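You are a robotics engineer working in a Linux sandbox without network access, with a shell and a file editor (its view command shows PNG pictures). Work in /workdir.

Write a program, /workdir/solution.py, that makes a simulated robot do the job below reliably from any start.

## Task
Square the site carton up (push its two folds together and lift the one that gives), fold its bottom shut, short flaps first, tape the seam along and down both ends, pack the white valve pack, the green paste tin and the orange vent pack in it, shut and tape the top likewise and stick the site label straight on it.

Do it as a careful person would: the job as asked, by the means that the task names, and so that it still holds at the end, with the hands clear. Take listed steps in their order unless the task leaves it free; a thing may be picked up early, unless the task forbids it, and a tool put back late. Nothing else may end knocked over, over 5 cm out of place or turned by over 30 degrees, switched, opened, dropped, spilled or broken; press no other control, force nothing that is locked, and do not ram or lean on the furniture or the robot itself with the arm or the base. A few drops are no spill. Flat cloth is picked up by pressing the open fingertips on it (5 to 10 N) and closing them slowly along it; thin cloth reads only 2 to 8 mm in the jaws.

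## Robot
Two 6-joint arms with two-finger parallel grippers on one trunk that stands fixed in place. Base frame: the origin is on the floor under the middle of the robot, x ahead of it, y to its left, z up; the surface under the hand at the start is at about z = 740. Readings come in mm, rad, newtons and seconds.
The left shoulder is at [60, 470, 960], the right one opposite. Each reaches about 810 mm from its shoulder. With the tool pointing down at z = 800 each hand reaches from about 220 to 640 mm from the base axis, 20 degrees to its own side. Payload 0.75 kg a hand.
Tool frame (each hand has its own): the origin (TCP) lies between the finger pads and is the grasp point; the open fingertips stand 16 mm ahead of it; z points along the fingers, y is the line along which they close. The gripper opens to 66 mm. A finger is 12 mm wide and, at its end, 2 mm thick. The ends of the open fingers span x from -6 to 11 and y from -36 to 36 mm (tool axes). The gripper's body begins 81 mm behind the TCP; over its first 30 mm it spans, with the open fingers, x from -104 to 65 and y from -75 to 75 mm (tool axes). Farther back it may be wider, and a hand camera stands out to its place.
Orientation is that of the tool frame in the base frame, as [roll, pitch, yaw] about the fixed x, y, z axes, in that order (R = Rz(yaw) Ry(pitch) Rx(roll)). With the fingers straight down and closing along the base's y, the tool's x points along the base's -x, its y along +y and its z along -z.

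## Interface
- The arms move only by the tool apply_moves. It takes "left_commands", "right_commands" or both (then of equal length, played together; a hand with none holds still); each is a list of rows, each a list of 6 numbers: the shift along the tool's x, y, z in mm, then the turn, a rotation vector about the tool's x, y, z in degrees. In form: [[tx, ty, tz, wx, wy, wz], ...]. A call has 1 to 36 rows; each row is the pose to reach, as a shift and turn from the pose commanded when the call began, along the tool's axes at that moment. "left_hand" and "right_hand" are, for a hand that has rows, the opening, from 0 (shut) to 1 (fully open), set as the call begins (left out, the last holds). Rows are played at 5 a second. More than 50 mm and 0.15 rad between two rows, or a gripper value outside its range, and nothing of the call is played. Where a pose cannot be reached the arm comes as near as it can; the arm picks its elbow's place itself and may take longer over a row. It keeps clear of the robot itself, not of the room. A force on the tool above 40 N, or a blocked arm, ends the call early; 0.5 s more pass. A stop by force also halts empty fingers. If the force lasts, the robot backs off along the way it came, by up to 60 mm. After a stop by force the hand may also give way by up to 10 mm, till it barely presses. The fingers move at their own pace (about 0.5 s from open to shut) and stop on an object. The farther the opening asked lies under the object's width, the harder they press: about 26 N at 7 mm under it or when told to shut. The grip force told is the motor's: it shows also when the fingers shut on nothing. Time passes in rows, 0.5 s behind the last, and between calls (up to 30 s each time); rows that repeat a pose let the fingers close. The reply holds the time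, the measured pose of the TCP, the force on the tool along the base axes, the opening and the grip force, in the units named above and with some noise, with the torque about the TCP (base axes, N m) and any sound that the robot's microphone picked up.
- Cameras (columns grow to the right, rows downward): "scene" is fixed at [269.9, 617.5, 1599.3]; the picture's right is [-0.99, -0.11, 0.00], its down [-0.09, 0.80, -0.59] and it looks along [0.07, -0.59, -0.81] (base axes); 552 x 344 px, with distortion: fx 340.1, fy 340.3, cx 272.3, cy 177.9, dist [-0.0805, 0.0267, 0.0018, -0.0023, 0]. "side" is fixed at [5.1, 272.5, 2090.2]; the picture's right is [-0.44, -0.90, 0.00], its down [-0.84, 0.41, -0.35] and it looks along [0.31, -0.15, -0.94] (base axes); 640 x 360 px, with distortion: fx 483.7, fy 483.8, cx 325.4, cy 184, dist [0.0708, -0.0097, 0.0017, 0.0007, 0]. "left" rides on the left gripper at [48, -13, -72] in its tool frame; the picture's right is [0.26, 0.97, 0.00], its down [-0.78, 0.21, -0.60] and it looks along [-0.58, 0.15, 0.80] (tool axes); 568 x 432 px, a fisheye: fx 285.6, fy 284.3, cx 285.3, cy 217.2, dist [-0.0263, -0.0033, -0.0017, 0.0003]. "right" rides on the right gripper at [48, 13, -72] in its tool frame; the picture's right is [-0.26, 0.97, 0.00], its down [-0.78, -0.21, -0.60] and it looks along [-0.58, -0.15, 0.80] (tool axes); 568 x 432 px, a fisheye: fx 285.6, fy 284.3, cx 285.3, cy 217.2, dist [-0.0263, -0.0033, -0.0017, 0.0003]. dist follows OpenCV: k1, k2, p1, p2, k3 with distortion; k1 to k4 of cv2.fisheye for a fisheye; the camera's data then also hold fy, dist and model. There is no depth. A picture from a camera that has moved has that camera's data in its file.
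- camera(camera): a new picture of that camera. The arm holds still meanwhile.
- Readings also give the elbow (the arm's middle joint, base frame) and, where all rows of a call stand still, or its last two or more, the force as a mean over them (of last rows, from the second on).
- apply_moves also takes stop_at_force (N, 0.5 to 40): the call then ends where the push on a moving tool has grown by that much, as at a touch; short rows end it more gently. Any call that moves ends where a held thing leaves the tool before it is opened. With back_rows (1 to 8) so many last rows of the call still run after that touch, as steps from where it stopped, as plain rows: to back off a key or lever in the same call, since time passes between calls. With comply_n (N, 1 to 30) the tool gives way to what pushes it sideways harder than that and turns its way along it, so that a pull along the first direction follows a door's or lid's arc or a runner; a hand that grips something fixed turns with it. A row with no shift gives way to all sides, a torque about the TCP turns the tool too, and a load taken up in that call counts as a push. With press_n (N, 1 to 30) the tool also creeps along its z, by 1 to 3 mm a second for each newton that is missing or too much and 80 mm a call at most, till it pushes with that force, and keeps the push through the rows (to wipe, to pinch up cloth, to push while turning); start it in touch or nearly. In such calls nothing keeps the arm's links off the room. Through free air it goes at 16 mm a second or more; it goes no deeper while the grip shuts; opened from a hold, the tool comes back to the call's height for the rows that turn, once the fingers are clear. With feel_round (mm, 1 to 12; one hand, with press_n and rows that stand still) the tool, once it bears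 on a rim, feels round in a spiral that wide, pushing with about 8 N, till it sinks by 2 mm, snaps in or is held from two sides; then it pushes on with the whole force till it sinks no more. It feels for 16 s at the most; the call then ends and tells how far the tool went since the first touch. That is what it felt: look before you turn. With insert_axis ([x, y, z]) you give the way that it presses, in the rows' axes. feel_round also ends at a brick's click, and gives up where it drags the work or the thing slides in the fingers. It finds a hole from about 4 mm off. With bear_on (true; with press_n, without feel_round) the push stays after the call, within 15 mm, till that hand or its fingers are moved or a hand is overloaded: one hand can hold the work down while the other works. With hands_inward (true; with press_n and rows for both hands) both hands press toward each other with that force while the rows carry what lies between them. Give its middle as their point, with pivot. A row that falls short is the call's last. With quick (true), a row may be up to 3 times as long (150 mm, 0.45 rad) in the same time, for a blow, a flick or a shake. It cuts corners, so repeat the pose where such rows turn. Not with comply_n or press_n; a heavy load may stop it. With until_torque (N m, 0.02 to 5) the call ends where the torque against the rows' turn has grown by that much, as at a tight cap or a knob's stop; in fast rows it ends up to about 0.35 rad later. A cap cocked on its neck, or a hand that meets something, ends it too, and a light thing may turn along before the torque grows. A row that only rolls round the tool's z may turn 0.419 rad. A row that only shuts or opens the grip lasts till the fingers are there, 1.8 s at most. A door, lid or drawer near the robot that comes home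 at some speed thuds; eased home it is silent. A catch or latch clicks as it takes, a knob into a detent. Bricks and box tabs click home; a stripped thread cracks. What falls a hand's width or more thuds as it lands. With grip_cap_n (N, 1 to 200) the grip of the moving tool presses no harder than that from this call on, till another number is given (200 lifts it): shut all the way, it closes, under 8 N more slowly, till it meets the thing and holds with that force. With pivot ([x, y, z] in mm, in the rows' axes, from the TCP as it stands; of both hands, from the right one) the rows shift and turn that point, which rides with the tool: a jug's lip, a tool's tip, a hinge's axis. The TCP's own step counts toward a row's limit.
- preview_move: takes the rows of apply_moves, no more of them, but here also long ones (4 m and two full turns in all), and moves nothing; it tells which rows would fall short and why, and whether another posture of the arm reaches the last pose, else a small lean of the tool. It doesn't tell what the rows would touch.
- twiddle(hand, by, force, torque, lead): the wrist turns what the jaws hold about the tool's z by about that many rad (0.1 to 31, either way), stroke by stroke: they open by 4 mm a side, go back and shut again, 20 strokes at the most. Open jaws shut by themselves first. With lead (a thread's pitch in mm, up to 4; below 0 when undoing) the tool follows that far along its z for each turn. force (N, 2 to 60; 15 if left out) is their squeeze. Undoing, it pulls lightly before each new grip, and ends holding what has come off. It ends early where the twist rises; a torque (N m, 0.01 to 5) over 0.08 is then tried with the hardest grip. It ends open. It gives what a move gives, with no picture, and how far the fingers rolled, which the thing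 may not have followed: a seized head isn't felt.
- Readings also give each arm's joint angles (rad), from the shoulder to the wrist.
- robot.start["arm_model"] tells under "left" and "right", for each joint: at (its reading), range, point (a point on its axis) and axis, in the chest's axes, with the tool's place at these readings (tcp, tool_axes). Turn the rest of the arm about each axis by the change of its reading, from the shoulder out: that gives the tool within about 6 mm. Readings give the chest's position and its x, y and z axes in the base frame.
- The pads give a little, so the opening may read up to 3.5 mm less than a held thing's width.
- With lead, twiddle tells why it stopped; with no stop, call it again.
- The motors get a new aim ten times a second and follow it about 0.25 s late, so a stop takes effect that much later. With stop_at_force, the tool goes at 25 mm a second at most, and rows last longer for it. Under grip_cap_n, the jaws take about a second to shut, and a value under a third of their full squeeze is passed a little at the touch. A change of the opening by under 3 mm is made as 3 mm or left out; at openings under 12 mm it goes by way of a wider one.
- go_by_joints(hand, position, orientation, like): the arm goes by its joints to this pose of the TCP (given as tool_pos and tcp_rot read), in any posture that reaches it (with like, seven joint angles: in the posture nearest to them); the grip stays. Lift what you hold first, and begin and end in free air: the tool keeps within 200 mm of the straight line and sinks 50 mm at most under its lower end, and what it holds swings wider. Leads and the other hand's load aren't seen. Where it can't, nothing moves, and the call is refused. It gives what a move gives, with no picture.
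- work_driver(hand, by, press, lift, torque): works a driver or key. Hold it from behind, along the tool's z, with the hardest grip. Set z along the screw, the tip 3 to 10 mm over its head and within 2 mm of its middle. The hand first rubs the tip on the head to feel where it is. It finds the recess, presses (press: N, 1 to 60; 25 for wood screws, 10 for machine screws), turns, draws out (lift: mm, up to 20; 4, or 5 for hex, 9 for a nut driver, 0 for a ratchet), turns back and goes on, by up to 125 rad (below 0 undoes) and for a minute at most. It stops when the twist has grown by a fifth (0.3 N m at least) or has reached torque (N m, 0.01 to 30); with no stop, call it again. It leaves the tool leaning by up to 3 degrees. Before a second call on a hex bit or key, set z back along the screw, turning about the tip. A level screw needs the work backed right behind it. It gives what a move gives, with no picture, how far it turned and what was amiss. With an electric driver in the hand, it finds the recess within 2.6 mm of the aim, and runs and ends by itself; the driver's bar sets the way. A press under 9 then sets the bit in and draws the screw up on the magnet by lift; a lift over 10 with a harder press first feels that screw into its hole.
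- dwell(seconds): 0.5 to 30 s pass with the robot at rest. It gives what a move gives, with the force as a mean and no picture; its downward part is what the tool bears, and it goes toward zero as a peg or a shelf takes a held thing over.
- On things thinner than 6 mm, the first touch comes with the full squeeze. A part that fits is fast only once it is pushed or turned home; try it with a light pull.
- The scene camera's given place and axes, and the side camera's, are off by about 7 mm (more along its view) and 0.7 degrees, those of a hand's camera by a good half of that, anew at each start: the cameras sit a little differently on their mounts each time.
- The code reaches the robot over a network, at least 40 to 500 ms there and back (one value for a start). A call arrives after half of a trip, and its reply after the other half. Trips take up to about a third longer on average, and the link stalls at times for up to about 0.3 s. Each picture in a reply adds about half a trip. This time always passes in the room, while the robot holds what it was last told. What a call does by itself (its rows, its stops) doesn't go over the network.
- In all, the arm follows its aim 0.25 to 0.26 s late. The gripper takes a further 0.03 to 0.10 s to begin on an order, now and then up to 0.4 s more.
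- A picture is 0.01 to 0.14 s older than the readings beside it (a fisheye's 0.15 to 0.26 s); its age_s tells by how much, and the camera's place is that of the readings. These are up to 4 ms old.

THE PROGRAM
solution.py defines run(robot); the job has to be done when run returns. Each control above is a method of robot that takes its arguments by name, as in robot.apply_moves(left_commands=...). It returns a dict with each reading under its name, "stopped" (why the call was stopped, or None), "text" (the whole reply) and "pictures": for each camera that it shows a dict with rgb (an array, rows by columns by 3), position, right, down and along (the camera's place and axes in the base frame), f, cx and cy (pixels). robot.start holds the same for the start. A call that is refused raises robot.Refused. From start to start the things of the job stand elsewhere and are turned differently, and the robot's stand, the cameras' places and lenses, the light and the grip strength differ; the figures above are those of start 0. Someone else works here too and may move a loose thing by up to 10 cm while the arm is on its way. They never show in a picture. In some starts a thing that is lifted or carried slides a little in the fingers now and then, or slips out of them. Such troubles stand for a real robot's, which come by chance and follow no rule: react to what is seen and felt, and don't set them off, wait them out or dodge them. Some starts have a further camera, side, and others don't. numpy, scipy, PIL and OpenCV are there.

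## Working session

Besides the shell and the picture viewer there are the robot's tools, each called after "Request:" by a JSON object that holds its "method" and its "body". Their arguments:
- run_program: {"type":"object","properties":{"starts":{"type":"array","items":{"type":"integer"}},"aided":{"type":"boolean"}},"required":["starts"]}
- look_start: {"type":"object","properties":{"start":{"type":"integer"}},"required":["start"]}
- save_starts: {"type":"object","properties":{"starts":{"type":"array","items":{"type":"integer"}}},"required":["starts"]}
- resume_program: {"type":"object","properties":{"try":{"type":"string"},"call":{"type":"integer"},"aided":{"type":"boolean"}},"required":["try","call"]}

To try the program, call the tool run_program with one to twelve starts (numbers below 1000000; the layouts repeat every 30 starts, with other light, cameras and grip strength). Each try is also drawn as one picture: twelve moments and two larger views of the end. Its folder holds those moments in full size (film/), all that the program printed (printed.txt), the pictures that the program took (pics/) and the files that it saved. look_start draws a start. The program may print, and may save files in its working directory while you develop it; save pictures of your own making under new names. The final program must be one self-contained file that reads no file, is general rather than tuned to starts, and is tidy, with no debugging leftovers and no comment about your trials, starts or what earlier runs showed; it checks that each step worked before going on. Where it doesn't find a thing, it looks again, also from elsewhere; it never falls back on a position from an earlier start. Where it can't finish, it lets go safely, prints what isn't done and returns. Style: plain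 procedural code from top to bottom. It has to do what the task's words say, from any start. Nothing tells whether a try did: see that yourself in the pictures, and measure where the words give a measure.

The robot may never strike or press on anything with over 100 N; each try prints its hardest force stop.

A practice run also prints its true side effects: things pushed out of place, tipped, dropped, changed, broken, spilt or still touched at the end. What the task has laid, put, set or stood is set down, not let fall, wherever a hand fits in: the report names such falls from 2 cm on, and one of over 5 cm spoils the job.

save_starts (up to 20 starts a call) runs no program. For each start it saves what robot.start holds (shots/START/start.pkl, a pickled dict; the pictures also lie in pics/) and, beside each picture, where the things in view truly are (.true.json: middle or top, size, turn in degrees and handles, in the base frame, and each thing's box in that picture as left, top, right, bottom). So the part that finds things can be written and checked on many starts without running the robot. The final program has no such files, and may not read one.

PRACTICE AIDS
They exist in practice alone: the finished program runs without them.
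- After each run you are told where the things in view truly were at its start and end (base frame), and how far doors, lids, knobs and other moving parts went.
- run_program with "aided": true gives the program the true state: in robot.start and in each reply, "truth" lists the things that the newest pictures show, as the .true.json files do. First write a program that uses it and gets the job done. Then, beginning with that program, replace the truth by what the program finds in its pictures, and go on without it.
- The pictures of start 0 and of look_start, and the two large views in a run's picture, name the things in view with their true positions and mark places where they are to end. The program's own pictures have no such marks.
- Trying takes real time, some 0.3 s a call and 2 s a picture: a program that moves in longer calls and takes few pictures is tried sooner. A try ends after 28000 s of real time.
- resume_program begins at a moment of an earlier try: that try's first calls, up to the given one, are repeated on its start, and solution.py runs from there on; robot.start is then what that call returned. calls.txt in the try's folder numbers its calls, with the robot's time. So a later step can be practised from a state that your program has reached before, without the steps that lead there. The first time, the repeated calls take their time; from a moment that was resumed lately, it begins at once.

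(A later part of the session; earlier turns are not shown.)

```bash
cd /workdir; cat src/f_poses.py src/g_plans.py
```

```text
# ---------------------------------------------------------------- the hands' poses at the carton

def at_fold(point, tilt, lean, sense, y):
    """Fingers that point toward +x by a tilt and toward -y by a lean, with the lower corner of a tip's edge at y leading, at a point."""
    rotation = turn(-np.sign(tilt) * lean / 2 * Z) @ turn(-lean * X) @ axes([sind(tilt), 0, -cosd(tilt)], x=-sense * Y)
    corners = [rotation @ [x, y * np.sign(rotation[0, 1] * tilt), 16] for x in (-3, 9)]
    return pose(point - min(corners, key=lambda corner: corner[2]), rotation)


def stop_finger(B, lean, sense, back=0.0):
    """The shut left fingers on the bench, against the carton's left fold."""
    return B @ at_fold([-110 - back, 0, 2.8 * cosd(lean)], 35, lean, sense, 2.5)


def fold_line(angle):
    return np.array([110 + 150 * cosd(angle), 0, BOARD + 150 * sind(angle)])


def fold_push(B, angle, back=0.0, rise=0.0):
    """The right fingers, 24 mm apart, with the lower tip on the line of the right fold."""
    return B @ at_fold(fold_line(angle) + [back, 0, rise], -min(25 + angle / 3, 45), 0, 1, -12)


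def fold_fork(B, angle, back=0.0):
    """The right fingers, 24 mm apart, astride the raised right fold."""
    tilt = min(50, 90 - angle / 2)
    depth = 24 * sind(tilt) - BOARD
    under = (BOARD - depth * cosd(angle)) / sind(max(angle, 90 - tilt))
    return B @ at_fold(fold_line(angle) + [under + back * cosd(angle / 2), 0, back * sind(angle / 2) - depth], -tilt, 0, 1, -12)


def deep_pinch(box, side, along, lean, sense, short=0.0, pitch=0.0):
    """The fingers astride an upper flap and down to the wall under it, or short of that by some mm."""
    rotation = turn(pitch * X) @ axes([-sense * sind(lean), 0, -cosd(lean)], y=sense * Y)
    tip = [along + short * sense * sind(lean), 0, FLAP - 87 + 0.4 * abs(lean - 10) + short]
    return hinge(box, side) @ tip_at(tip, rotation)


def finger_on(box, side, angle, tilt, width, reach=52.0):
    """The right hand with its outer fingertip on the outside of a flap, and its body leaning inward by a tilt."""
    lean, sense, along = {NEAR: (-13, -1, -30), FAR: (13, 1, 30), FRONT: (0, 1, 10)}[side]
    rotation = turn(-tilt * X) @ axes([sind(lean), 0, -cosd(lean)], y=sense * Y)
    point = turn(-angle * X) @ [along, -BOARD / 2, reach]
    return hinge(box, side) @ tip_at(point + rotation[:, 1] * sense * width / 2, rotation)


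def end_pinch(box, angle, slope, sense):
    """The left hand on the near end of the back flap."""
    return flap(box, BACK, angle) @ tip_at([78, 0, 55], axes([-cosd(slope), 0, -sind(slope)], y=sense * Y))


def wedge(box, height):
    """The open right fingers between the tips of the short flaps."""
    return box["K"] @ tip_at([0, 5, 47 + height], axes([0, sind(2), -cosd(2)], x=-Y))


def on_top(K, x, y, heading, tilt, camera_up, height=0.0):
    """Fingertips side by side on the shut carton's top; the tool points along a heading, tilted from upright."""
    way = np.array([cosd(heading), sind(heading), 0])
    return K @ tip_at([x, y, HEIGHT / 2 + 5 * sind(tilt) + height], axes(way * sind(tilt) - Z * cosd(tilt), x=camera_up * way))


def gun_grip(slant):
    """The tool in the gun's frame, on its handle and slanted toward its nose."""
    return pose([-58, -18, 23], axes([sind(slant), 0, -cosd(slant)], x=X))


GUN_GRIP = gun_grip(45)
ROLLER = np.array([141.0, -50, 29])
GUN_BALLS = np.vstack([lattice(np.linspace(-142, -30, 7), [-18], [29], 12), lattice([141], [-50], [15, 29, 43], 12.5),
                       lattice([100, 120], [-30], [13, 29, 45], 12),
                       [[34 + 40 * cosd(a), 8 + 40 * sind(a), z, 15] for a in range(0, 360, 30) for z in (19, 39)]])


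def gun_on(K, x, z, pitch):
    """The gun's frame with its roller's axle at x and z in the plane of the seam, nose down by a pitch."""
    rotation = turn(pitch * Y) @ turn(90 * X)
    return K @ pose(np.array([x, 0, z]) - rotation @ ROLLER, rotation)


def on_edge(K, end, tilt, sense, skew, width=66.0):
    """Open fingers astride an upright edge, the far front one (end 1) or the near back one (-1)."""
    inward = end * np.array([-cosd(45 + skew), sind(45 + skew), 0])
    middle = end * np.array([LENGTH - width * sind(45 + skew), width * cosd(45 + skew) - WIDTH, 0]) / 2
    return K @ tip_at(middle - 20 * Z - inward * (5 + 4 * abs(sind(tilt))),
                      axes(inward * cosd(tilt) - Z * sind(tilt), y=sense * np.cross(Z, inward)))


def label_grip(skew):
    """The left tool in the label's frame, pinching its near end."""
    return tip_at([-42, 0, 0], axes([cosd(22), 0, -sind(22)], y=-Z) @ turn(skew * Y))


def size_of(name):
    return THINGS[name][0][0]


def good_grip(name, heading, lean, slide=0.0, roll=0.0, depth=15.0):
    """The tool in a good's frame, with the fingertips some way down its sides."""
    rotation = turn(roll * X) @ axes([sind(lean), 0, -cosd(lean)], x=-X)
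    return spun(heading * Z) @ tip_at([lean / 4 + slide, 0, size_of(name)[2] - depth], rotation)


def packing_grip(name, heading=0):
    return good_grip(name, heading, 27, {"valve pack": 17, "paste tin": -3, "vent pack": 3}[name], 0, 13)


def headings(name):
    return range(0, 360, 15) if name == "paste tin" else (0, 180)


def stowing(K, name, middle=0.0):
    """The packing hand's ways into the carton and out again: it enters in the middle and leans toward an end."""
    end, grip = {"valve pack": -1, "paste tin": 1, "vent pack": 0}[name], packing_grip(name)

    def hand(x, y, rise, tilt):
        foot = [x + (99 + size_of(name)[2] / 2) * sind(tilt), y - grip[0, 3],
                8 - HEIGHT / 2 + rise + size_of(name)[1] / 2 * abs(sind(tilt))]
        return K @ pose(foot, turn(-tilt * Y) @ turn(90 * Z)) @ grip

    inward = [hand(middle, 18, 185, 0), hand(middle, 20, 110, 0), hand(middle, 30, 48, 0),
              hand(25 * end, 31, 26, 19 * end), hand(25 * end, 31, 3, 19 * end)]
    return inward, [hand(25 * end, 31, 35, 19 * end), hand(middle, 30, 60, 0), hand(middle, 30, 185, 0)]


def laying(K, x, height, skew):
    """The left hand with the label's near end at x over the carton's top."""
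    return K @ pose([x + 42, 32, HEIGHT / 2 + height]) @ label_grip(skew)


# ---------------------------------------------------------------- planning

CARTON = ("carton", "flat carton")
MOVABLE = CARTON + GOODS


def clearance(box, skip=CARTON):
    """How far a carton would be from the other things."""
    return distance(outline(carton_parts(box)), room(("bench", "stand", *skip)))


def plan_stop(B, skip=CARTON):
    return choose(lambda *o: margin(L, [stop_finger(B, *o, 14), stop_finger(B, *o)], ("bench", *skip), 0) + 9,
                  product((0, -12, 12), (1, -1)))


def rate_fork(B, skip=CARTON):
    return margin(R, [fold_push(B, 2, 34)] + [fold_fork(B, a) for a in (25, 50, 90, 135)], ("bench", *skip), 24) + 7


def raising(box, K):
    """The carton's poses from lying to standing at K."""
    return [shifted(between(box["K"], K, t), rise * Z)
            for t, rise in ((0, 25), (0.25, 60), (0.5, 55), (0.75, 40), (1, 15), (1, 0))]


def onto_flap(box, side, *grip):
    """The right hand's way onto an upper flap, leaning a little while the fingers have room for that."""
    pitch = -1 if side == BACK and box["K"][2, 2] > 0.5 else 1
    return [deep_pinch(box, side, *grip, short, pitch * lean) for short, lean in ((108, 20), (68, 16), (38, 7), (0, 0))]


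def raising_way(box, K, nearer, *grip):
    """The right hand's ways onto the lying carton, with it to K or nearer than that, and off it."""
    K = shifted(K, nearer * np.array([-0.4, -0.9, 0]))
    entry = onto_flap(box, BACK, *grip)
    return entry, [W @ inv(box["K"]) @ entry[-1] for W in raising(box, K)], onto_flap(carton(K), BACK, *grip)[-2::-1]


def plan_raising(box, K, skip=CARTON):
    return choose(lambda *o: margin(R, sum(raising_way(box, K, *o), []), skip, 36),
                  product((0, 30, 60), (0, 30, -30), (10, 0, 20), (1,)))


def plan_pinch(box, skip=CARTON):
    return choose(lambda *o: margin(L, [backed(end_pinch(box, 0, *o), 55)] + [end_pinch(box, a, *o) for a in (0, 66)], skip, 30),
                  product((20, 12, 28), (-1, 1)))


def plan_near_hold(K, skip=CARTON):
    return choose(lambda *o: margin(L, [on_top(K, -70, 0, 0, *o)], skip, 36), product((45, 55, 65), (1, -1)))


def stroke(pitch):
    """The roller's way along the seam, from the far wall to the near one: x, z and the gun's pitch."""
    x, z = LENGTH / 2 + 12.5, HEIGHT / 2 + 12.5
    return [(x + 15, -12, pitch), (x, z - 14, pitch), (x - 12.5, z, pitch - 7), (13, z, 62), (-66, z, 50), (-106, z, 32),
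            (-x, z - 17, 30), (-x - 25, -12, 28)]


def plan_stroke(K, skip=CARTON):
    def rate(pitch):
        guns = [gun_on(K, *step) for step in stroke(pitch)]
        return min(margin(R, [G @ GUN_GRIP for G in guns], (*skip, "tape gun"), 22),
                   distance(np.vstack([moved(G, GUN_BALLS) for G in guns]), room((*skip, "tape gun"))))

    return choose(rate, product((92, 84, 76)))


def plan_side_hold(K, skip=CARTON):
    guns = [gun_on(K, *step) for step in stroke(92)[3:]]
    passing = np.vstack([moved(G, GUN_BALLS) for G in guns] + [moved(G @ GUN_GRIP, grip_balls(22)) for G in guns])
    return choose(lambda x, *o: margin(L, [on_top(K, x, 55, *o)], skip, 20, passing) + 5,
                  product((0, -25), (-70, -55, -45), (55, 65), (1, -1)))


def rate_work(K, skip=CARTON):
    """How well the carton's upper end can be folded and taped at a place; the rating stops at the first bad step."""
    box = carton(K)
    steps = (lambda: margin(R, [finger_on(box, side, angle, tilt, 4) for side in (FAR, NEAR)
                                for angle, tilt in ((0, 0), (53, 53), (135, 0))] + [wedge(box, 90)], skip, 34),
             lambda: clearance(carton(K, lower=OPEN if K[2, 3] > BENCH + HEIGHT else SHUT), skip) - 15,
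             lambda: plan_pinch(box, skip)[0], lambda: plan_near_hold(K, skip)[0],
             lambda: plan_stroke(K, skip)[0], lambda: plan_side_hold(K, skip)[0])
    return worst(steps)


def worst(steps):
    least = 999.0
    for step in steps:
        least = min(least, step())
        if least < 0:
            break
    return least


def work_places(height):
    """Places for the standing carton, the handiest first."""
    x = max(395, S["edge"] + 125)
    places = product(np.arange(max(365, S["edge"] + 95), 480, 15), range(-230, -100, 15), (-36, -30, -42))
    return [(placed(*p, BENCH + height),)
            for p in sorted(places, key=lambda p: np.hypot(1.5 * (p[0] - x), p[1] + 160) + 3 * abs(p[2] + 35))]


def front_wall(F):
    return F @ pose(-75 * X)


def flat_balls(F):
    return outline(shape("flat carton", F))


def hardest_squeeze(B):
    return min(25, strength(L, stop_finger(B, 0, 1), B[:3, 0]), strength(R, fold_push(B, 11), B[:3, 0]))


def rate_flat(F, K, skip=CARTON):
    """How well the flat carton can be squared at a place and stood up at K."""
    B = front_wall(F)
    return worst((lambda: 15 + at(F, lattice([-186, 186], [-51], [0], 0)[:, :3])[:, 0].min() - S["edge"],
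                  lambda: 4 * (hardest_squeeze(B) - 19),
                  lambda: distance(flat_balls(F), room(("bench", "stand", *skip))), lambda: clearance(lying(B, 135), skip),
                  lambda: plan_stop(B, skip)[0], lambda: rate_fork(B, skip),
                  lambda: min(clearance(carton(W), skip) for W in raising(lying(B, 90), K)[1:4]),
                  lambda: plan_raising(lying(B, 90), K, skip)[0]))


def clear_slide(F, G, skip):
    things = room(("bench", "stand", *skip))
    keep = min(12.0, distance(flat_balls(F), things) - 2)
    return distance(np.vstack([flat_balls(between(F, G, t)) for t in (0.2, 0.4, 0.6, 0.8, 1)]), things) >= keep


def slides(F, nearest=385):
    """Places to slide the flat carton to, the nearest first."""
    shifts = sorted(product(range(-210, 211, 15), repeat=2), key=lambda d: np.hypot(*d))
    return [(shifted(F, [*d, 0]),) for d in shifts if nearest < F[0, 3] + d[0] < 540 and -330 < F[1, 3] + d[1] < -40]


def plan_flat(F, K, skip):
    """A place to square the flat carton at without turning it."""
    return choose(lambda G: rate_flat(G, K, skip) if clear_slide(F, G, skip) else -99.0, slides(F), 17)


def on_flat(F, hand, along, tilt, heading):
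    """Open fingertips on the flat carton; the tool points along a heading, tilted from upright."""
    way = np.array([cosd(heading), sind(heading), 0])
    return tip_at(at(F, [along, 0, 9 + 5 * sind(tilt)]), axes(way * sind(tilt) - Z * cosd(tilt), x=-way))


def plan_press(hand, places, alongs):
    """Poses for a hand that stays on one spot of the flat carton through some places."""
    def way(along, tilt):
        heading = np.degrees(np.arctan2(*(at(places[-1], along * X) - SHOULDER[hand][:3, 3])[1::-1]))
        return [on_flat(F, hand, along, tilt, heading) for F in places]

    rating, option = choose(lambda *o: margin(hand, way(*o), ("bench", *CARTON), 66),
                            ((along, tilt) for tilt in (0, 15, 30) for along in alongs), 12)
    return rating, way(*option)


def turning(F, by):
    return [turned(F, F[:3, 3], by * t * Z) for t in np.linspace(0, 1, 5)]


def plan_turn(F, by, skip):
    """A place where both hands can turn the flat carton."""
    def rate(G):
        return worst((lambda: distance(np.vstack([flat_balls(W) for W in turning(G, by)]), room(("bench", "stand", *skip))),
                      lambda: 99 if clear_slide(F, G, skip) else -99,
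                      lambda: plan_press(L, turning(G, by), (-120, -150))[0], lambda: plan_press(R, turning(G, by), (100,))[0]))

    return choose(rate, slides(F, S["edge"] + 70), 12)


DIAGONAL = unit([LENGTH, -WIDTH, 0])


def flipping(K, spin, x, y):
    """The carton's poses as it is lifted, rolled over about its diagonal above (x, y) and set down there."""
    high = placed(np.clip(x, 390, 425), y, yaw_of(K) + spin, 985)
    rolls = [turned(high, at(high, -20 * Z), a * high[:3, :3] @ DIAGONAL) for a in (0, 45, 90, 135, 180)]
    down = pose([x, y, BENCH + HEIGHT / 2], rolls[-1][:3, :3])
    return [K, shifted(K, 40 * Z)] + rolls + [shifted(down, 45 * Z), down]


def plan_edge(hand, poses, skip=CARTON):
    """A hand's way onto an edge of the carton, round with it and off it."""
    def way(tilt, sense, skew):
        held = [on_edge(K, SIDE[hand], tilt * share, sense, skew)
                for K, share in zip(poses, (1, 1, 0.7, 0.35, 0, -0.35, -0.7, -1, -1))]
        return [backed(held[0], 50)] + held + [backed(held[-1], 50)]

    rating, option = choose(lambda *o: margin(hand, way(*o), skip, 66), product((35, 25), (-1, 1), (0, -12, 12)))
    return rating, way(*option)


def upright(K):
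    """The same carton's frame with z up and x pointing away from the robot's left."""
    K = K @ spun(180 * X) if K[2, 2] < 0 else K
    return K @ spun(180 * Z) if abs(wrap(yaw_of(K) + 45)) > 90 else K


def plan_flip(K, skip=CARTON):
    def rate(*option):
        poses = flipping(K, *option)
        return worst((lambda: min(clearance(carton(W, SHUT), skip) for W in poses[1:]) - 5,
                      lambda: plan_edge(R, poses, skip)[0], lambda: plan_edge(L, poses, skip)[0],
                      lambda: plan_shift(carton(upright(poses[-1])), placed(*K[:2, 3], -36, BENCH + HEIGHT / 2), skip)[0]))

    options = product((-10, 0, -20, 10), max(400, S["edge"] + 95) + np.array([0, -15, 15]), (-130, -100, -160, -190))
    return choose(rate, sorted(options, key=lambda o: abs(o[0] + 10) + abs(o[2] + 130) / 3))


def plan_shift(box, K, skip=CARTON):
    """The right hand's ways onto a long flap, with the standing carton to K, and off it."""
    def way(side, *grip):
        entry = onto_flap(box, side, *grip)
        carry = [shifted(between(box["K"], K, t), rise * Z) for t, rise in ((0, 6), (0.33, 6), (0.67, 6), (1, 6), (1, 0))]
        return entry, [W @ inv(box["K"]) @ entry[-1] for W in carry], onto_flap(dict(box, K=K), side, *grip)[-2::-1]

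    rating, option = choose(lambda *o: margin(R, sum(way(*o), []), skip, 36), product((FRONT, BACK), (0,), (10, 0), (1, -1)))
    return rating, way(*option)


def peeling(skew):
    """The left hand's way to the label on the feeder and off with it."""
    return [S["at"]["feeder"] @ pose(d) @ label_grip(skew) for d in ([-40, 0, 75], [0, 0, 75], [-40, 0, 81], [-45, 0, 165])]


def plan_label(K, skip=CARTON):
    shut = as_blocks(carton_parts(carton(K, SHUT, SHUT)))
    return choose(lambda skew: min(margin(L, peeling(skew), (*skip, "feeder"), 24, extra=shut),
                                   margin(L, [laying(K, *step, skew) for step in ((-28, 60), (-44, 6), (-100, 30))], skip, 7)),
                  product((0, 14, -14, 28, -28)))


def plan_packing(skip):
    """A place for packing, far enough to the right for both hands to reach the bench beside it."""
    def rate(K):
        return min(clearance(carton(K, lower=SHUT), skip) - 10, *(margin(R, stowing(K, name)[0], skip, 50) for name in GOODS))

    places = product((-275, -260, -245, -230), max(455, S["edge"] + 130) + np.array([0, 20, -20]), (-55, -65, -45))
    return choose(rate, [(placed(x, y, yaw, BENCH + HEIGHT / 2),) for y, x, yaw in places])[1][0]


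def plan_work(height, skip):
    return choose(lambda K: worst((lambda: rate_work(K, skip), lambda: plan_label(K, skip)[0] if height < HEIGHT else 99)),
                  work_places(height))[1][0]
```

```bash
cd /workdir; cat src/d_sight.py src/e_things.py
```

```text
# ---------------------------------------------------------------- fitting shapes to pictures

# Ranges of warmth, redness and lightness, each against the bench's own colour.
COLOURS = {"card": ([0.12, -0.25, -1.7], [1.2, 0.13, 0.6]), "tape": ([0.42, -0.4, -1.5], [1.5, -0.02, 0.8]),
           "orange": ([0.4, -0.12, -1.5], [1.6, 0.4, 0.6]), "green": ([-0.45, -1.5, -1.5], [0.2, -0.25, 0.8]),
           "blue": ([-1.5, -0.3, -1.5], [-0.3, 0.3, 0.6]), "white": ([-0.3, -0.1, 0.2], [-0.03, 0.15, 2.0]),
           "pale": ([-1.2, -0.15, -0.55], [-0.06, 0.2, 2.0]), "slate": ([-0.35, -0.1, -1.8], [-0.07, 0.15, -0.15]),
           "dark": ([-0.4, -0.25, -4.0], [0.3, 0.25, -0.7])}


def tones(view):
    if "tones" not in view:
        logs = np.log((view["rgb"].astype(np.float32) + 4) / (S["white"][view["name"]] + 4))
        view["tones"] = (logs @ np.array([[0.64, 0.77, 0], [0.13, -1.41, 1], [-0.77, 0.64, 0]])).astype(np.float32)
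    return view["tones"]


def likeness(shades, colour):
    low, high = COLOURS[colour]
    return np.clip(np.minimum(shades - low, high - shades) / [0.08, 0.08, 0.2] + 0.5, 0, 1).prod(-1)


def balance(views):
    """Take each camera's colour of the bench as its neutral."""
    points = grid([360, -600, BENCH], 12 * X, 12 * Y, 25, 78)
    for name in {view["name"] for view in views}:
        seen = np.vstack([shades[inside] for view in views if view["name"] == name
                          for shades, inside in [sampled(view, points)]]).astype(np.float32)
        seen = seen[(seen.min(1) > 60) & (seen.max(1) < 1.45 * seen.min(1))]
        S["white"][name] = np.median(seen, 0)


def uncovered(view):
    """The pixels that show neither of the arms."""
    if "clear" not in view:
        clear = np.ones(view["rgb"].shape[:2], np.uint8)
        balls = view["arms"]
        near = at(inv(view["place"]), balls[:, :3])
        far = np.linalg.norm(near, axis=1)
        shown = (near[:, 2] > 0.3 * far) & (far > 1.3 * balls[:, 3] + 12)
        sizes = view["f"] * (balls[:, 3] + 3.5) / (far if view["model"] == "fisheye" else near[:, 2] + 1e-6) + 2
        for (u, v), size in zip(project(view, balls[shown, :3]), sizes[shown]):
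            cv2.circle(clear, (int(u), int(v)), int(size), 0, -1)
        if view["name"] in SIDE:
            clear = cv2.morphologyEx(clear, cv2.MORPH_OPEN, np.ones((25, 25)))
        view["clear"] = clear
    return view["clear"]


def part(T, size, colour, centre=(0, 0, 0), corners=4):
    """A box, or with more corners a cylinder about z: its frame, its outline, its half size and its colour."""
    a = (np.arange(corners) + 0.5) * 360 / corners
    ring = np.column_stack([cosd(a), sind(a)]) * (np.sqrt(2) if corners == 4 else 1.01)
    return T @ pose(centre), ring * np.array(size[:2]) / 2, np.array(size, float) / 2, colour


def as_blocks(parts):
    return [(inv(T), half) for T, _, half, _ in parts]


def first_hits(eye, points, blocks):
    """For each block and point: at what share of the way from the eye to the point its ray meets the block."""
    back, half = np.array([b[0] for b in blocks]), np.array([b[1] for b in blocks])[:, None]
    start = (back[:, :3, :3] @ eye + back[:, :3, 3])[:, None]
    way = (points - eye) @ back[:, :3, :3].transpose(0, 2, 1) + 1e-9
    a, b = (-half - start) / way, (half - start) / way
    enter, leave = np.minimum(a, b).max(2), np.maximum(a, b).min(2)
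    return np.where((enter < leave) & (enter > 0), enter, np.inf)


def rim_points(parts, eye, spacing):
    """Points along the parts' rims as the eye sees them: part numbers, places and directions in each part."""
    out = []
    for k, (T, ring, half, _) in enumerate(parts):
        e = at(inv(T), eye)
        along = np.roll(ring, -1, 0) - ring
        facing = along[:, 1] * (e[0] - ring[:, 0]) > along[:, 0] * (e[1] - ring[:, 1])
        rims = [(np.r_[ring[i], z], np.r_[along[i], 0]) for z in (-half[2], half[2])
                for i in np.flatnonzero(facing != ((e[2] - z) * z > 0))]
        rims += [(np.r_[ring[i], -half[2]], 2 * half[2] * Z) for i in np.flatnonzero(facing != np.roll(facing, 1))]
        for start, way in rims:
            count = round(np.linalg.norm(way) / spacing + 0.2)
            out += [(k, *(start + way * (i + 0.5) / count), *way) for i in range(count)]
    out = np.array(out).reshape(-1, 7)
    return out[:, 0].astype(int), out[:, 1:4], out[:, 4:]


def carried(parts, index, local):
    frames = np.array([p[0] for p in parts])[index]
    return np.einsum("nij,nj->ni", frames[:, :3, :3], local) + frames[:, :3, 3]


def rim_profiles(parts, view, others, reach, spacing):
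    """How much like a rim the picture looks at each step across the visible rims of some parts."""
    eye = view["place"][:3, 3]
    index, local, along = rim_points(parts, eye, spacing)
    points = carried(parts, index, local)
    outward = np.cross(carried(parts, index, local + along) - points, points - eye)
    outward /= np.linalg.norm(outward, axis=1)[:, None] + 1e-9
    outward *= np.sign((outward * (points - carried(parts, index, 0 * local))).sum(1))[:, None]
    hits = first_hits(eye, points + 3 * outward, as_blocks(parts) + others)
    hits[index, np.arange(len(index))] = np.inf
    pixels = project(view, points)
    keep = (hits.min(0) > 1.004) & in_picture(view, pixels, reach + 3) & (points[:, 2] > BENCH - 3)
    if not keep.any():
        return None
    index, local, pixels, hits = index[keep], local[keep], pixels[keep], hits[:len(parts), keep]
    run = project(view, carried(parts, index, local + 0.01 * along[keep])) - pixels
    run /= np.linalg.norm(run, axis=1)[:, None] + 1e-9
    normal = run[:, ::-1] * [1, -1]
    normal *= np.sign((normal * (project(view, (points + outward)[keep]) - pixels)).sum(1))[:, None]
    line = pixels[:, None] + np.arange(-reach - 2.5, reach + 3)[None, :, None] * normal[:, None]
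    shades = sum(cv2.remap(tones(view), *(line + side * run[:, None]).astype(np.float32).transpose(2, 0, 1),
                           cv2.INTER_LINEAR) for side in (-1.5, -0.5, 0.5, 1.5)) / 4
    clear = cv2.remap(uncovered(view), *line.astype(np.float32).transpose(2, 0, 1), cv2.INTER_NEAREST)
    colours = np.array([p[3] for p in parts])
    like = np.zeros(clear.shape)
    for colour in set(colours[index]):
        like[colours[index] == colour] = likeness(shades[colours[index] == colour], colour)
    step = np.linalg.norm((shades[:, 3:-2] - shades[:, 2:-3] + 0.5 * (shades[:, 4:-1] - shades[:, 1:-4])) * [2, 2, 1], axis=2)
    inner, outer = (like[:, :-5] + like[:, 1:-4]) / 2, (like[:, 4:-1] + like[:, 5:]) / 2
    free = ~(np.isfinite(hits) & (colours[:, None] == colours[index])).any(0)
    gate = np.where(free[:, None], 0.15 + 0.15 * inner + 0.7 * np.maximum(inner - outer, 0), 0.5 * inner)
    seen = (clear[:, :-5] & clear[:, 5:]) > 0
    shown = seen[:, reach]
    return dict(index=index[shown], local=local[shown], pixels=pixels[shown], normal=normal[shown], free=free[shown],
                step=step[shown], score=(gate * step / (step + 0.15) * seen)[shown])


def fit(shape, guess, spread, views, skip=(), doubt=15.0, spacing=12.0):
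    """Adjust the numbers of a shape till its rims lie on those in the pictures.

    Returns the numbers, the share of the outline that was found, and how far each number may be off."""
    guess, spread = np.array(guess, float), np.array(spread, float)
    numbers, others, found, sure = guess.copy(), room(("bench", "stand", *skip)), 0.0, np.diag(spread ** -2.0)
    for span in [d for d in (doubt, doubt, doubt / 2, doubt / 4) if d > 4] + [3.0, 3.0]:
        parts, rows = shape(numbers), []
        nudged = [shape(numbers + d) for d in np.eye(len(numbers)) * 0.05]
        for view in views:
            scale = view["f"] / np.linalg.norm(parts[0][0][:3, 3] - view["place"][:3, 3])
            reach = int(np.clip(span * scale, 3, 30))
            rim = rim_profiles(parts, view, others, reach, spacing)
            if not rim or not len(rim["index"]):
                continue
            n, step = np.arange(len(rim["index"])), rim["step"]
            peak = (step >= np.roll(step, 1, 1)) & (step >= np.roll(step, -1, 1))
            peak[:, [0, -1]] = False
            score = rim["score"] * peak * np.exp(-0.5 * np.linspace(-1, 1, 2 * reach + 1) ** 2)
            best = np.clip(score.argmax(1), 1, 2 * reach - 1)
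            a, b, c = (step[n, best + i] for i in (-1, 0, 1))
            miss = best - reach + np.clip(0.5 * (a - c) / (a - 2 * b + c - 1e-9), -0.5, 0.5)
            slope = [((project(view, carried(p, rim["index"], rim["local"])) - rim["pixels"]) * rim["normal"]).sum(1) * 20
                     for p in nudged]
            noise = np.hypot(0.6, 0.8 * scale)
            rows.append(np.column_stack([miss / noise, score[n, best], rim["free"], np.full(len(n), reach / noise / 3),
                                         np.array(slope).T / noise]))
        if not rows:
            return numbers, 0.0, spread
        rows = np.vstack(rows)
        miss, strength, free, wide, slope = *rows[:, :4].T, rows[:, 4:]
        change = np.zeros(len(numbers))
        for tighten in (3, 2, 1, 1, 1):
            weight = 0.3 * strength / (1 + ((miss - slope @ change) / (tighten * wide)) ** 2) ** 2
            sure = slope.T @ (slope * weight[:, None]) + np.diag(spread ** -2.0)
            change = np.linalg.solve(sure, slope.T @ (miss * weight) + (guess - numbers) / spread ** 2)
        numbers = numbers + change
        found = (free * (strength > 0.25) * (np.abs(miss - slope @ change) < 2)).sum() / (free.sum() + 3)
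    return numbers, found, np.sqrt(np.diag(np.linalg.inv(sure)))


# ---------------------------------------------------------------- finding the things

# Each thing's parts (size, colour, middle, corners), in a frame that lies on the bench under it.
THINGS = {
    "flat carton": [((372, 254, 9), "card", (0, 0, 4.5), 4)],
    "feeder": [((114, 76, 1), "white", (0, 0, 75.2), 4), ((110, 120, 74), "slate", (32, 0, 37), 4)],
    "tape gun": [((133, 21, 30), "blue", (-87, -18, 29), 4), ((74, 74, 1), "blue", (34, 8, 53.5), 20),
                 ((110, 110, 48), "tape", (34, 8, 29), 24), ((25, 25, 50), "dark", (141, -50, 29), 12)],
    "leaflet": [((50, 420, 1), "white", (25, 0, 0), 4)],
    "valve pack": [((95, 48, 38), "pale", (0, 0, 19), 4)],
    "paste tin": [((53, 53, 36), "green", (0, 0, 18), 16)],
    "vent pack": [((60, 42, 32), "orange", (0, 0, 16), 4), ((60, 13, 0.4), "pale", (0, 0, 32.2), 4)],
}
GOODS = ("valve pack", "paste tin", "vent pack")


def shape(name, T):
    if name == "leaflet":
        return [part(T @ spun(-61.3 * Y), (309, 420, 1), "white", (154.5, 0, 0))]
    return [part(T, *piece) for piece in THINGS[name]]


def stains(views, points, colour):
    """How much of a colour the pictures show at an array of points, and where any of them sees it."""
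    total = weight = np.zeros(points.shape[:2])
    for view in views:
        both, inside = sampled(view, points, np.dstack([tones(view), uncovered(view)]))
        way = points - view["place"][:3, 3]
        share = inside * (both[..., 3] > 0.9) * (view["f"] * way[..., 2] / (way ** 2).sum(2)) ** 2
        total, weight = total + share * likeness(both[..., :3], colour), weight + share
    return (total / (weight + 1e-9)).astype(np.float32), weight > 0


def spot(pieces, views, middle, span, yaws, allowed=None):
    """The likeliest places (x, y, yaw) for a thing, by the colours of its parts' tops."""
    corner, count = np.asarray(middle[:2]) - span, (np.full(2, 2) * span / 4).astype(int)
    rim = int(max(np.hypot(*size[:2]) / 2 + np.hypot(*centre[:2]) for size, _, centre, _ in pieces) / 4) + 5
    scores = np.zeros((len(yaws), count[1], count[0]))
    for size, colour, centre, corners in pieces:
        top = BENCH + centre[2] + size[2] / 2
        found = stains(views, grid([*(corner - 4 * rim), top], 4 * X, 4 * Y, *(count + 2 * rim)), colour)[0]
        for score, yaw in zip(scores, yaws):
            T, ring, _, _ = part(placed(0, 0, yaw), size, colour, centre, corners)
            inside = np.zeros((2 * rim + 1, 2 * rim + 1), np.float32)
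            cv2.fillConvexPoly(inside, (4 * at(T, np.c_[ring, 0 * ring[:, 0]])[:, :2] + 16 * rim).astype(np.int32), 1, shift=4)
            around = cv2.dilate(inside, np.ones((9, 9))) - inside
            score += cv2.matchTemplate(found, inside / inside.sum() - around / around.sum(), cv2.TM_CCORR)
    points = grid([*corner, BENCH], 4 * X, 4 * Y, *count)
    if allowed:
        scores *= allowed(points)
    best = []
    for _ in range(3):
        k, row, column = np.unravel_index(scores.argmax(), scores.shape)
        best.append((scores.max() / len(pieces), [*points[row, column, :2], yaws[k]]))
        scores *= np.linalg.norm(points - points[row, column], axis=2) > 30
    return best


def note(name, T):
    """Remember where a thing is, also as something to keep clear of."""
    S["at"][name] = T
    S["room"][name] = as_blocks(shape(name, T))
    if name == "tape gun":
        S["room"][name].append(block(T, [90, 56, 58], [108, -34, 29]))


def find(name, views, near=None, within=150):
    """Look for a thing in some pictures, near a place or all over the bench. True if it was found."""
    def allowed(points):
        free = points[..., 0] > S["edge"] - 10
        for other_name, T in S["at"].items():
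            if other_name != name and other_name in THINGS and other_name != "leaflet":
                for size, _, centre, _ in THINGS[other_name]:
                    free &= (np.abs(at(inv(T), points) - centre)[..., :2] > np.array(size[:2]) / 2).any(2)
        return free & (points[..., 1] < S["left edge"])

    middle, span = ((570, -100), np.array([380, 700])) if near is None else (near[:3, 3], np.full(2, within))
    yaws = {"paste tin": [0], "flat carton": range(-180, 0, 4), "leaflet": range(-40, 41, 4), "feeder": range(-72, 73, 6),
            "tape gun": range(-180, 180, 6)}.get(name, range(-90, 90, 10))
    tries = []
    for score, guess in spot(THINGS[name], views, middle, span, list(yaws), allowed):
        close = [view for view in views if in_picture(view, project(view, [*guess[:2], BENCH + 30]), -60)]
        close.sort(key=lambda view: np.linalg.norm(view["place"][:3, 3] - [*guess[:2], BENCH]))
        numbers, share, _ = fit(lambda p: shape(name, placed(*p)), guess, [20, 20, 0.01 if name == "paste tin" else 10],
                                close[:6], [name], 30 if name == "leaflet" else 14)
        tries.append((score + share, score, share, numbers))
    _, score, share, numbers = max(tries, key=lambda t: t[0])
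    S["quality"] = (score, share, sorted(t[0] for t in tries)[-2])
    if score < 0.15 or share < 0.25:
        return False
    note(name, placed(*numbers))
    return True


def bench_edge(views, corner, outward, along, steps, length):
    """How far outward from a corner of the searched strip the bench ends: where it gets darker and colder."""
    points = grid([*corner, BENCH], 3 * outward, 8 * along, steps, length // 8)
    drops = []
    for view in views:
        both, inside = sampled(view, points, np.dstack([tones(view), uncovered(view)]))
        level, shown = both[..., :3] @ [3, 0, 1], inside & (both[..., 3] > 0.9) & (likeness(both[..., :3], "card") < 0.5)
        drops.append(np.ma.masked_array(np.clip(level[:, :-3] - level[:, 3:], -0.4, 0.4), ~(shown[:, :-3] & shown[:, 3:])))
    drops = np.ma.concatenate(drops)
    return 3 * (np.argmax(drops.sum(0).filled(0) / (drops.count(0) + 40)) + 1.5)


def take_stock():
    """Survey the bench and find its edges and all things on it."""
    for _ in range(2):
        views = survey()
        balance(views)
        S["edge"] = 420 - bench_edge(views, (420, -550), -X, Y, 85, 900)
        S["left edge"] = 280 + bench_edge(views, (S["edge"] + 20, 280), Y, X, 130, 400)
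        furnish(S["edge"])
        missing = [name for name in THINGS if not find(name, views)]
        if not missing:
            return
    raise Trouble("not found on the bench: " + ", ".join(missing))
```

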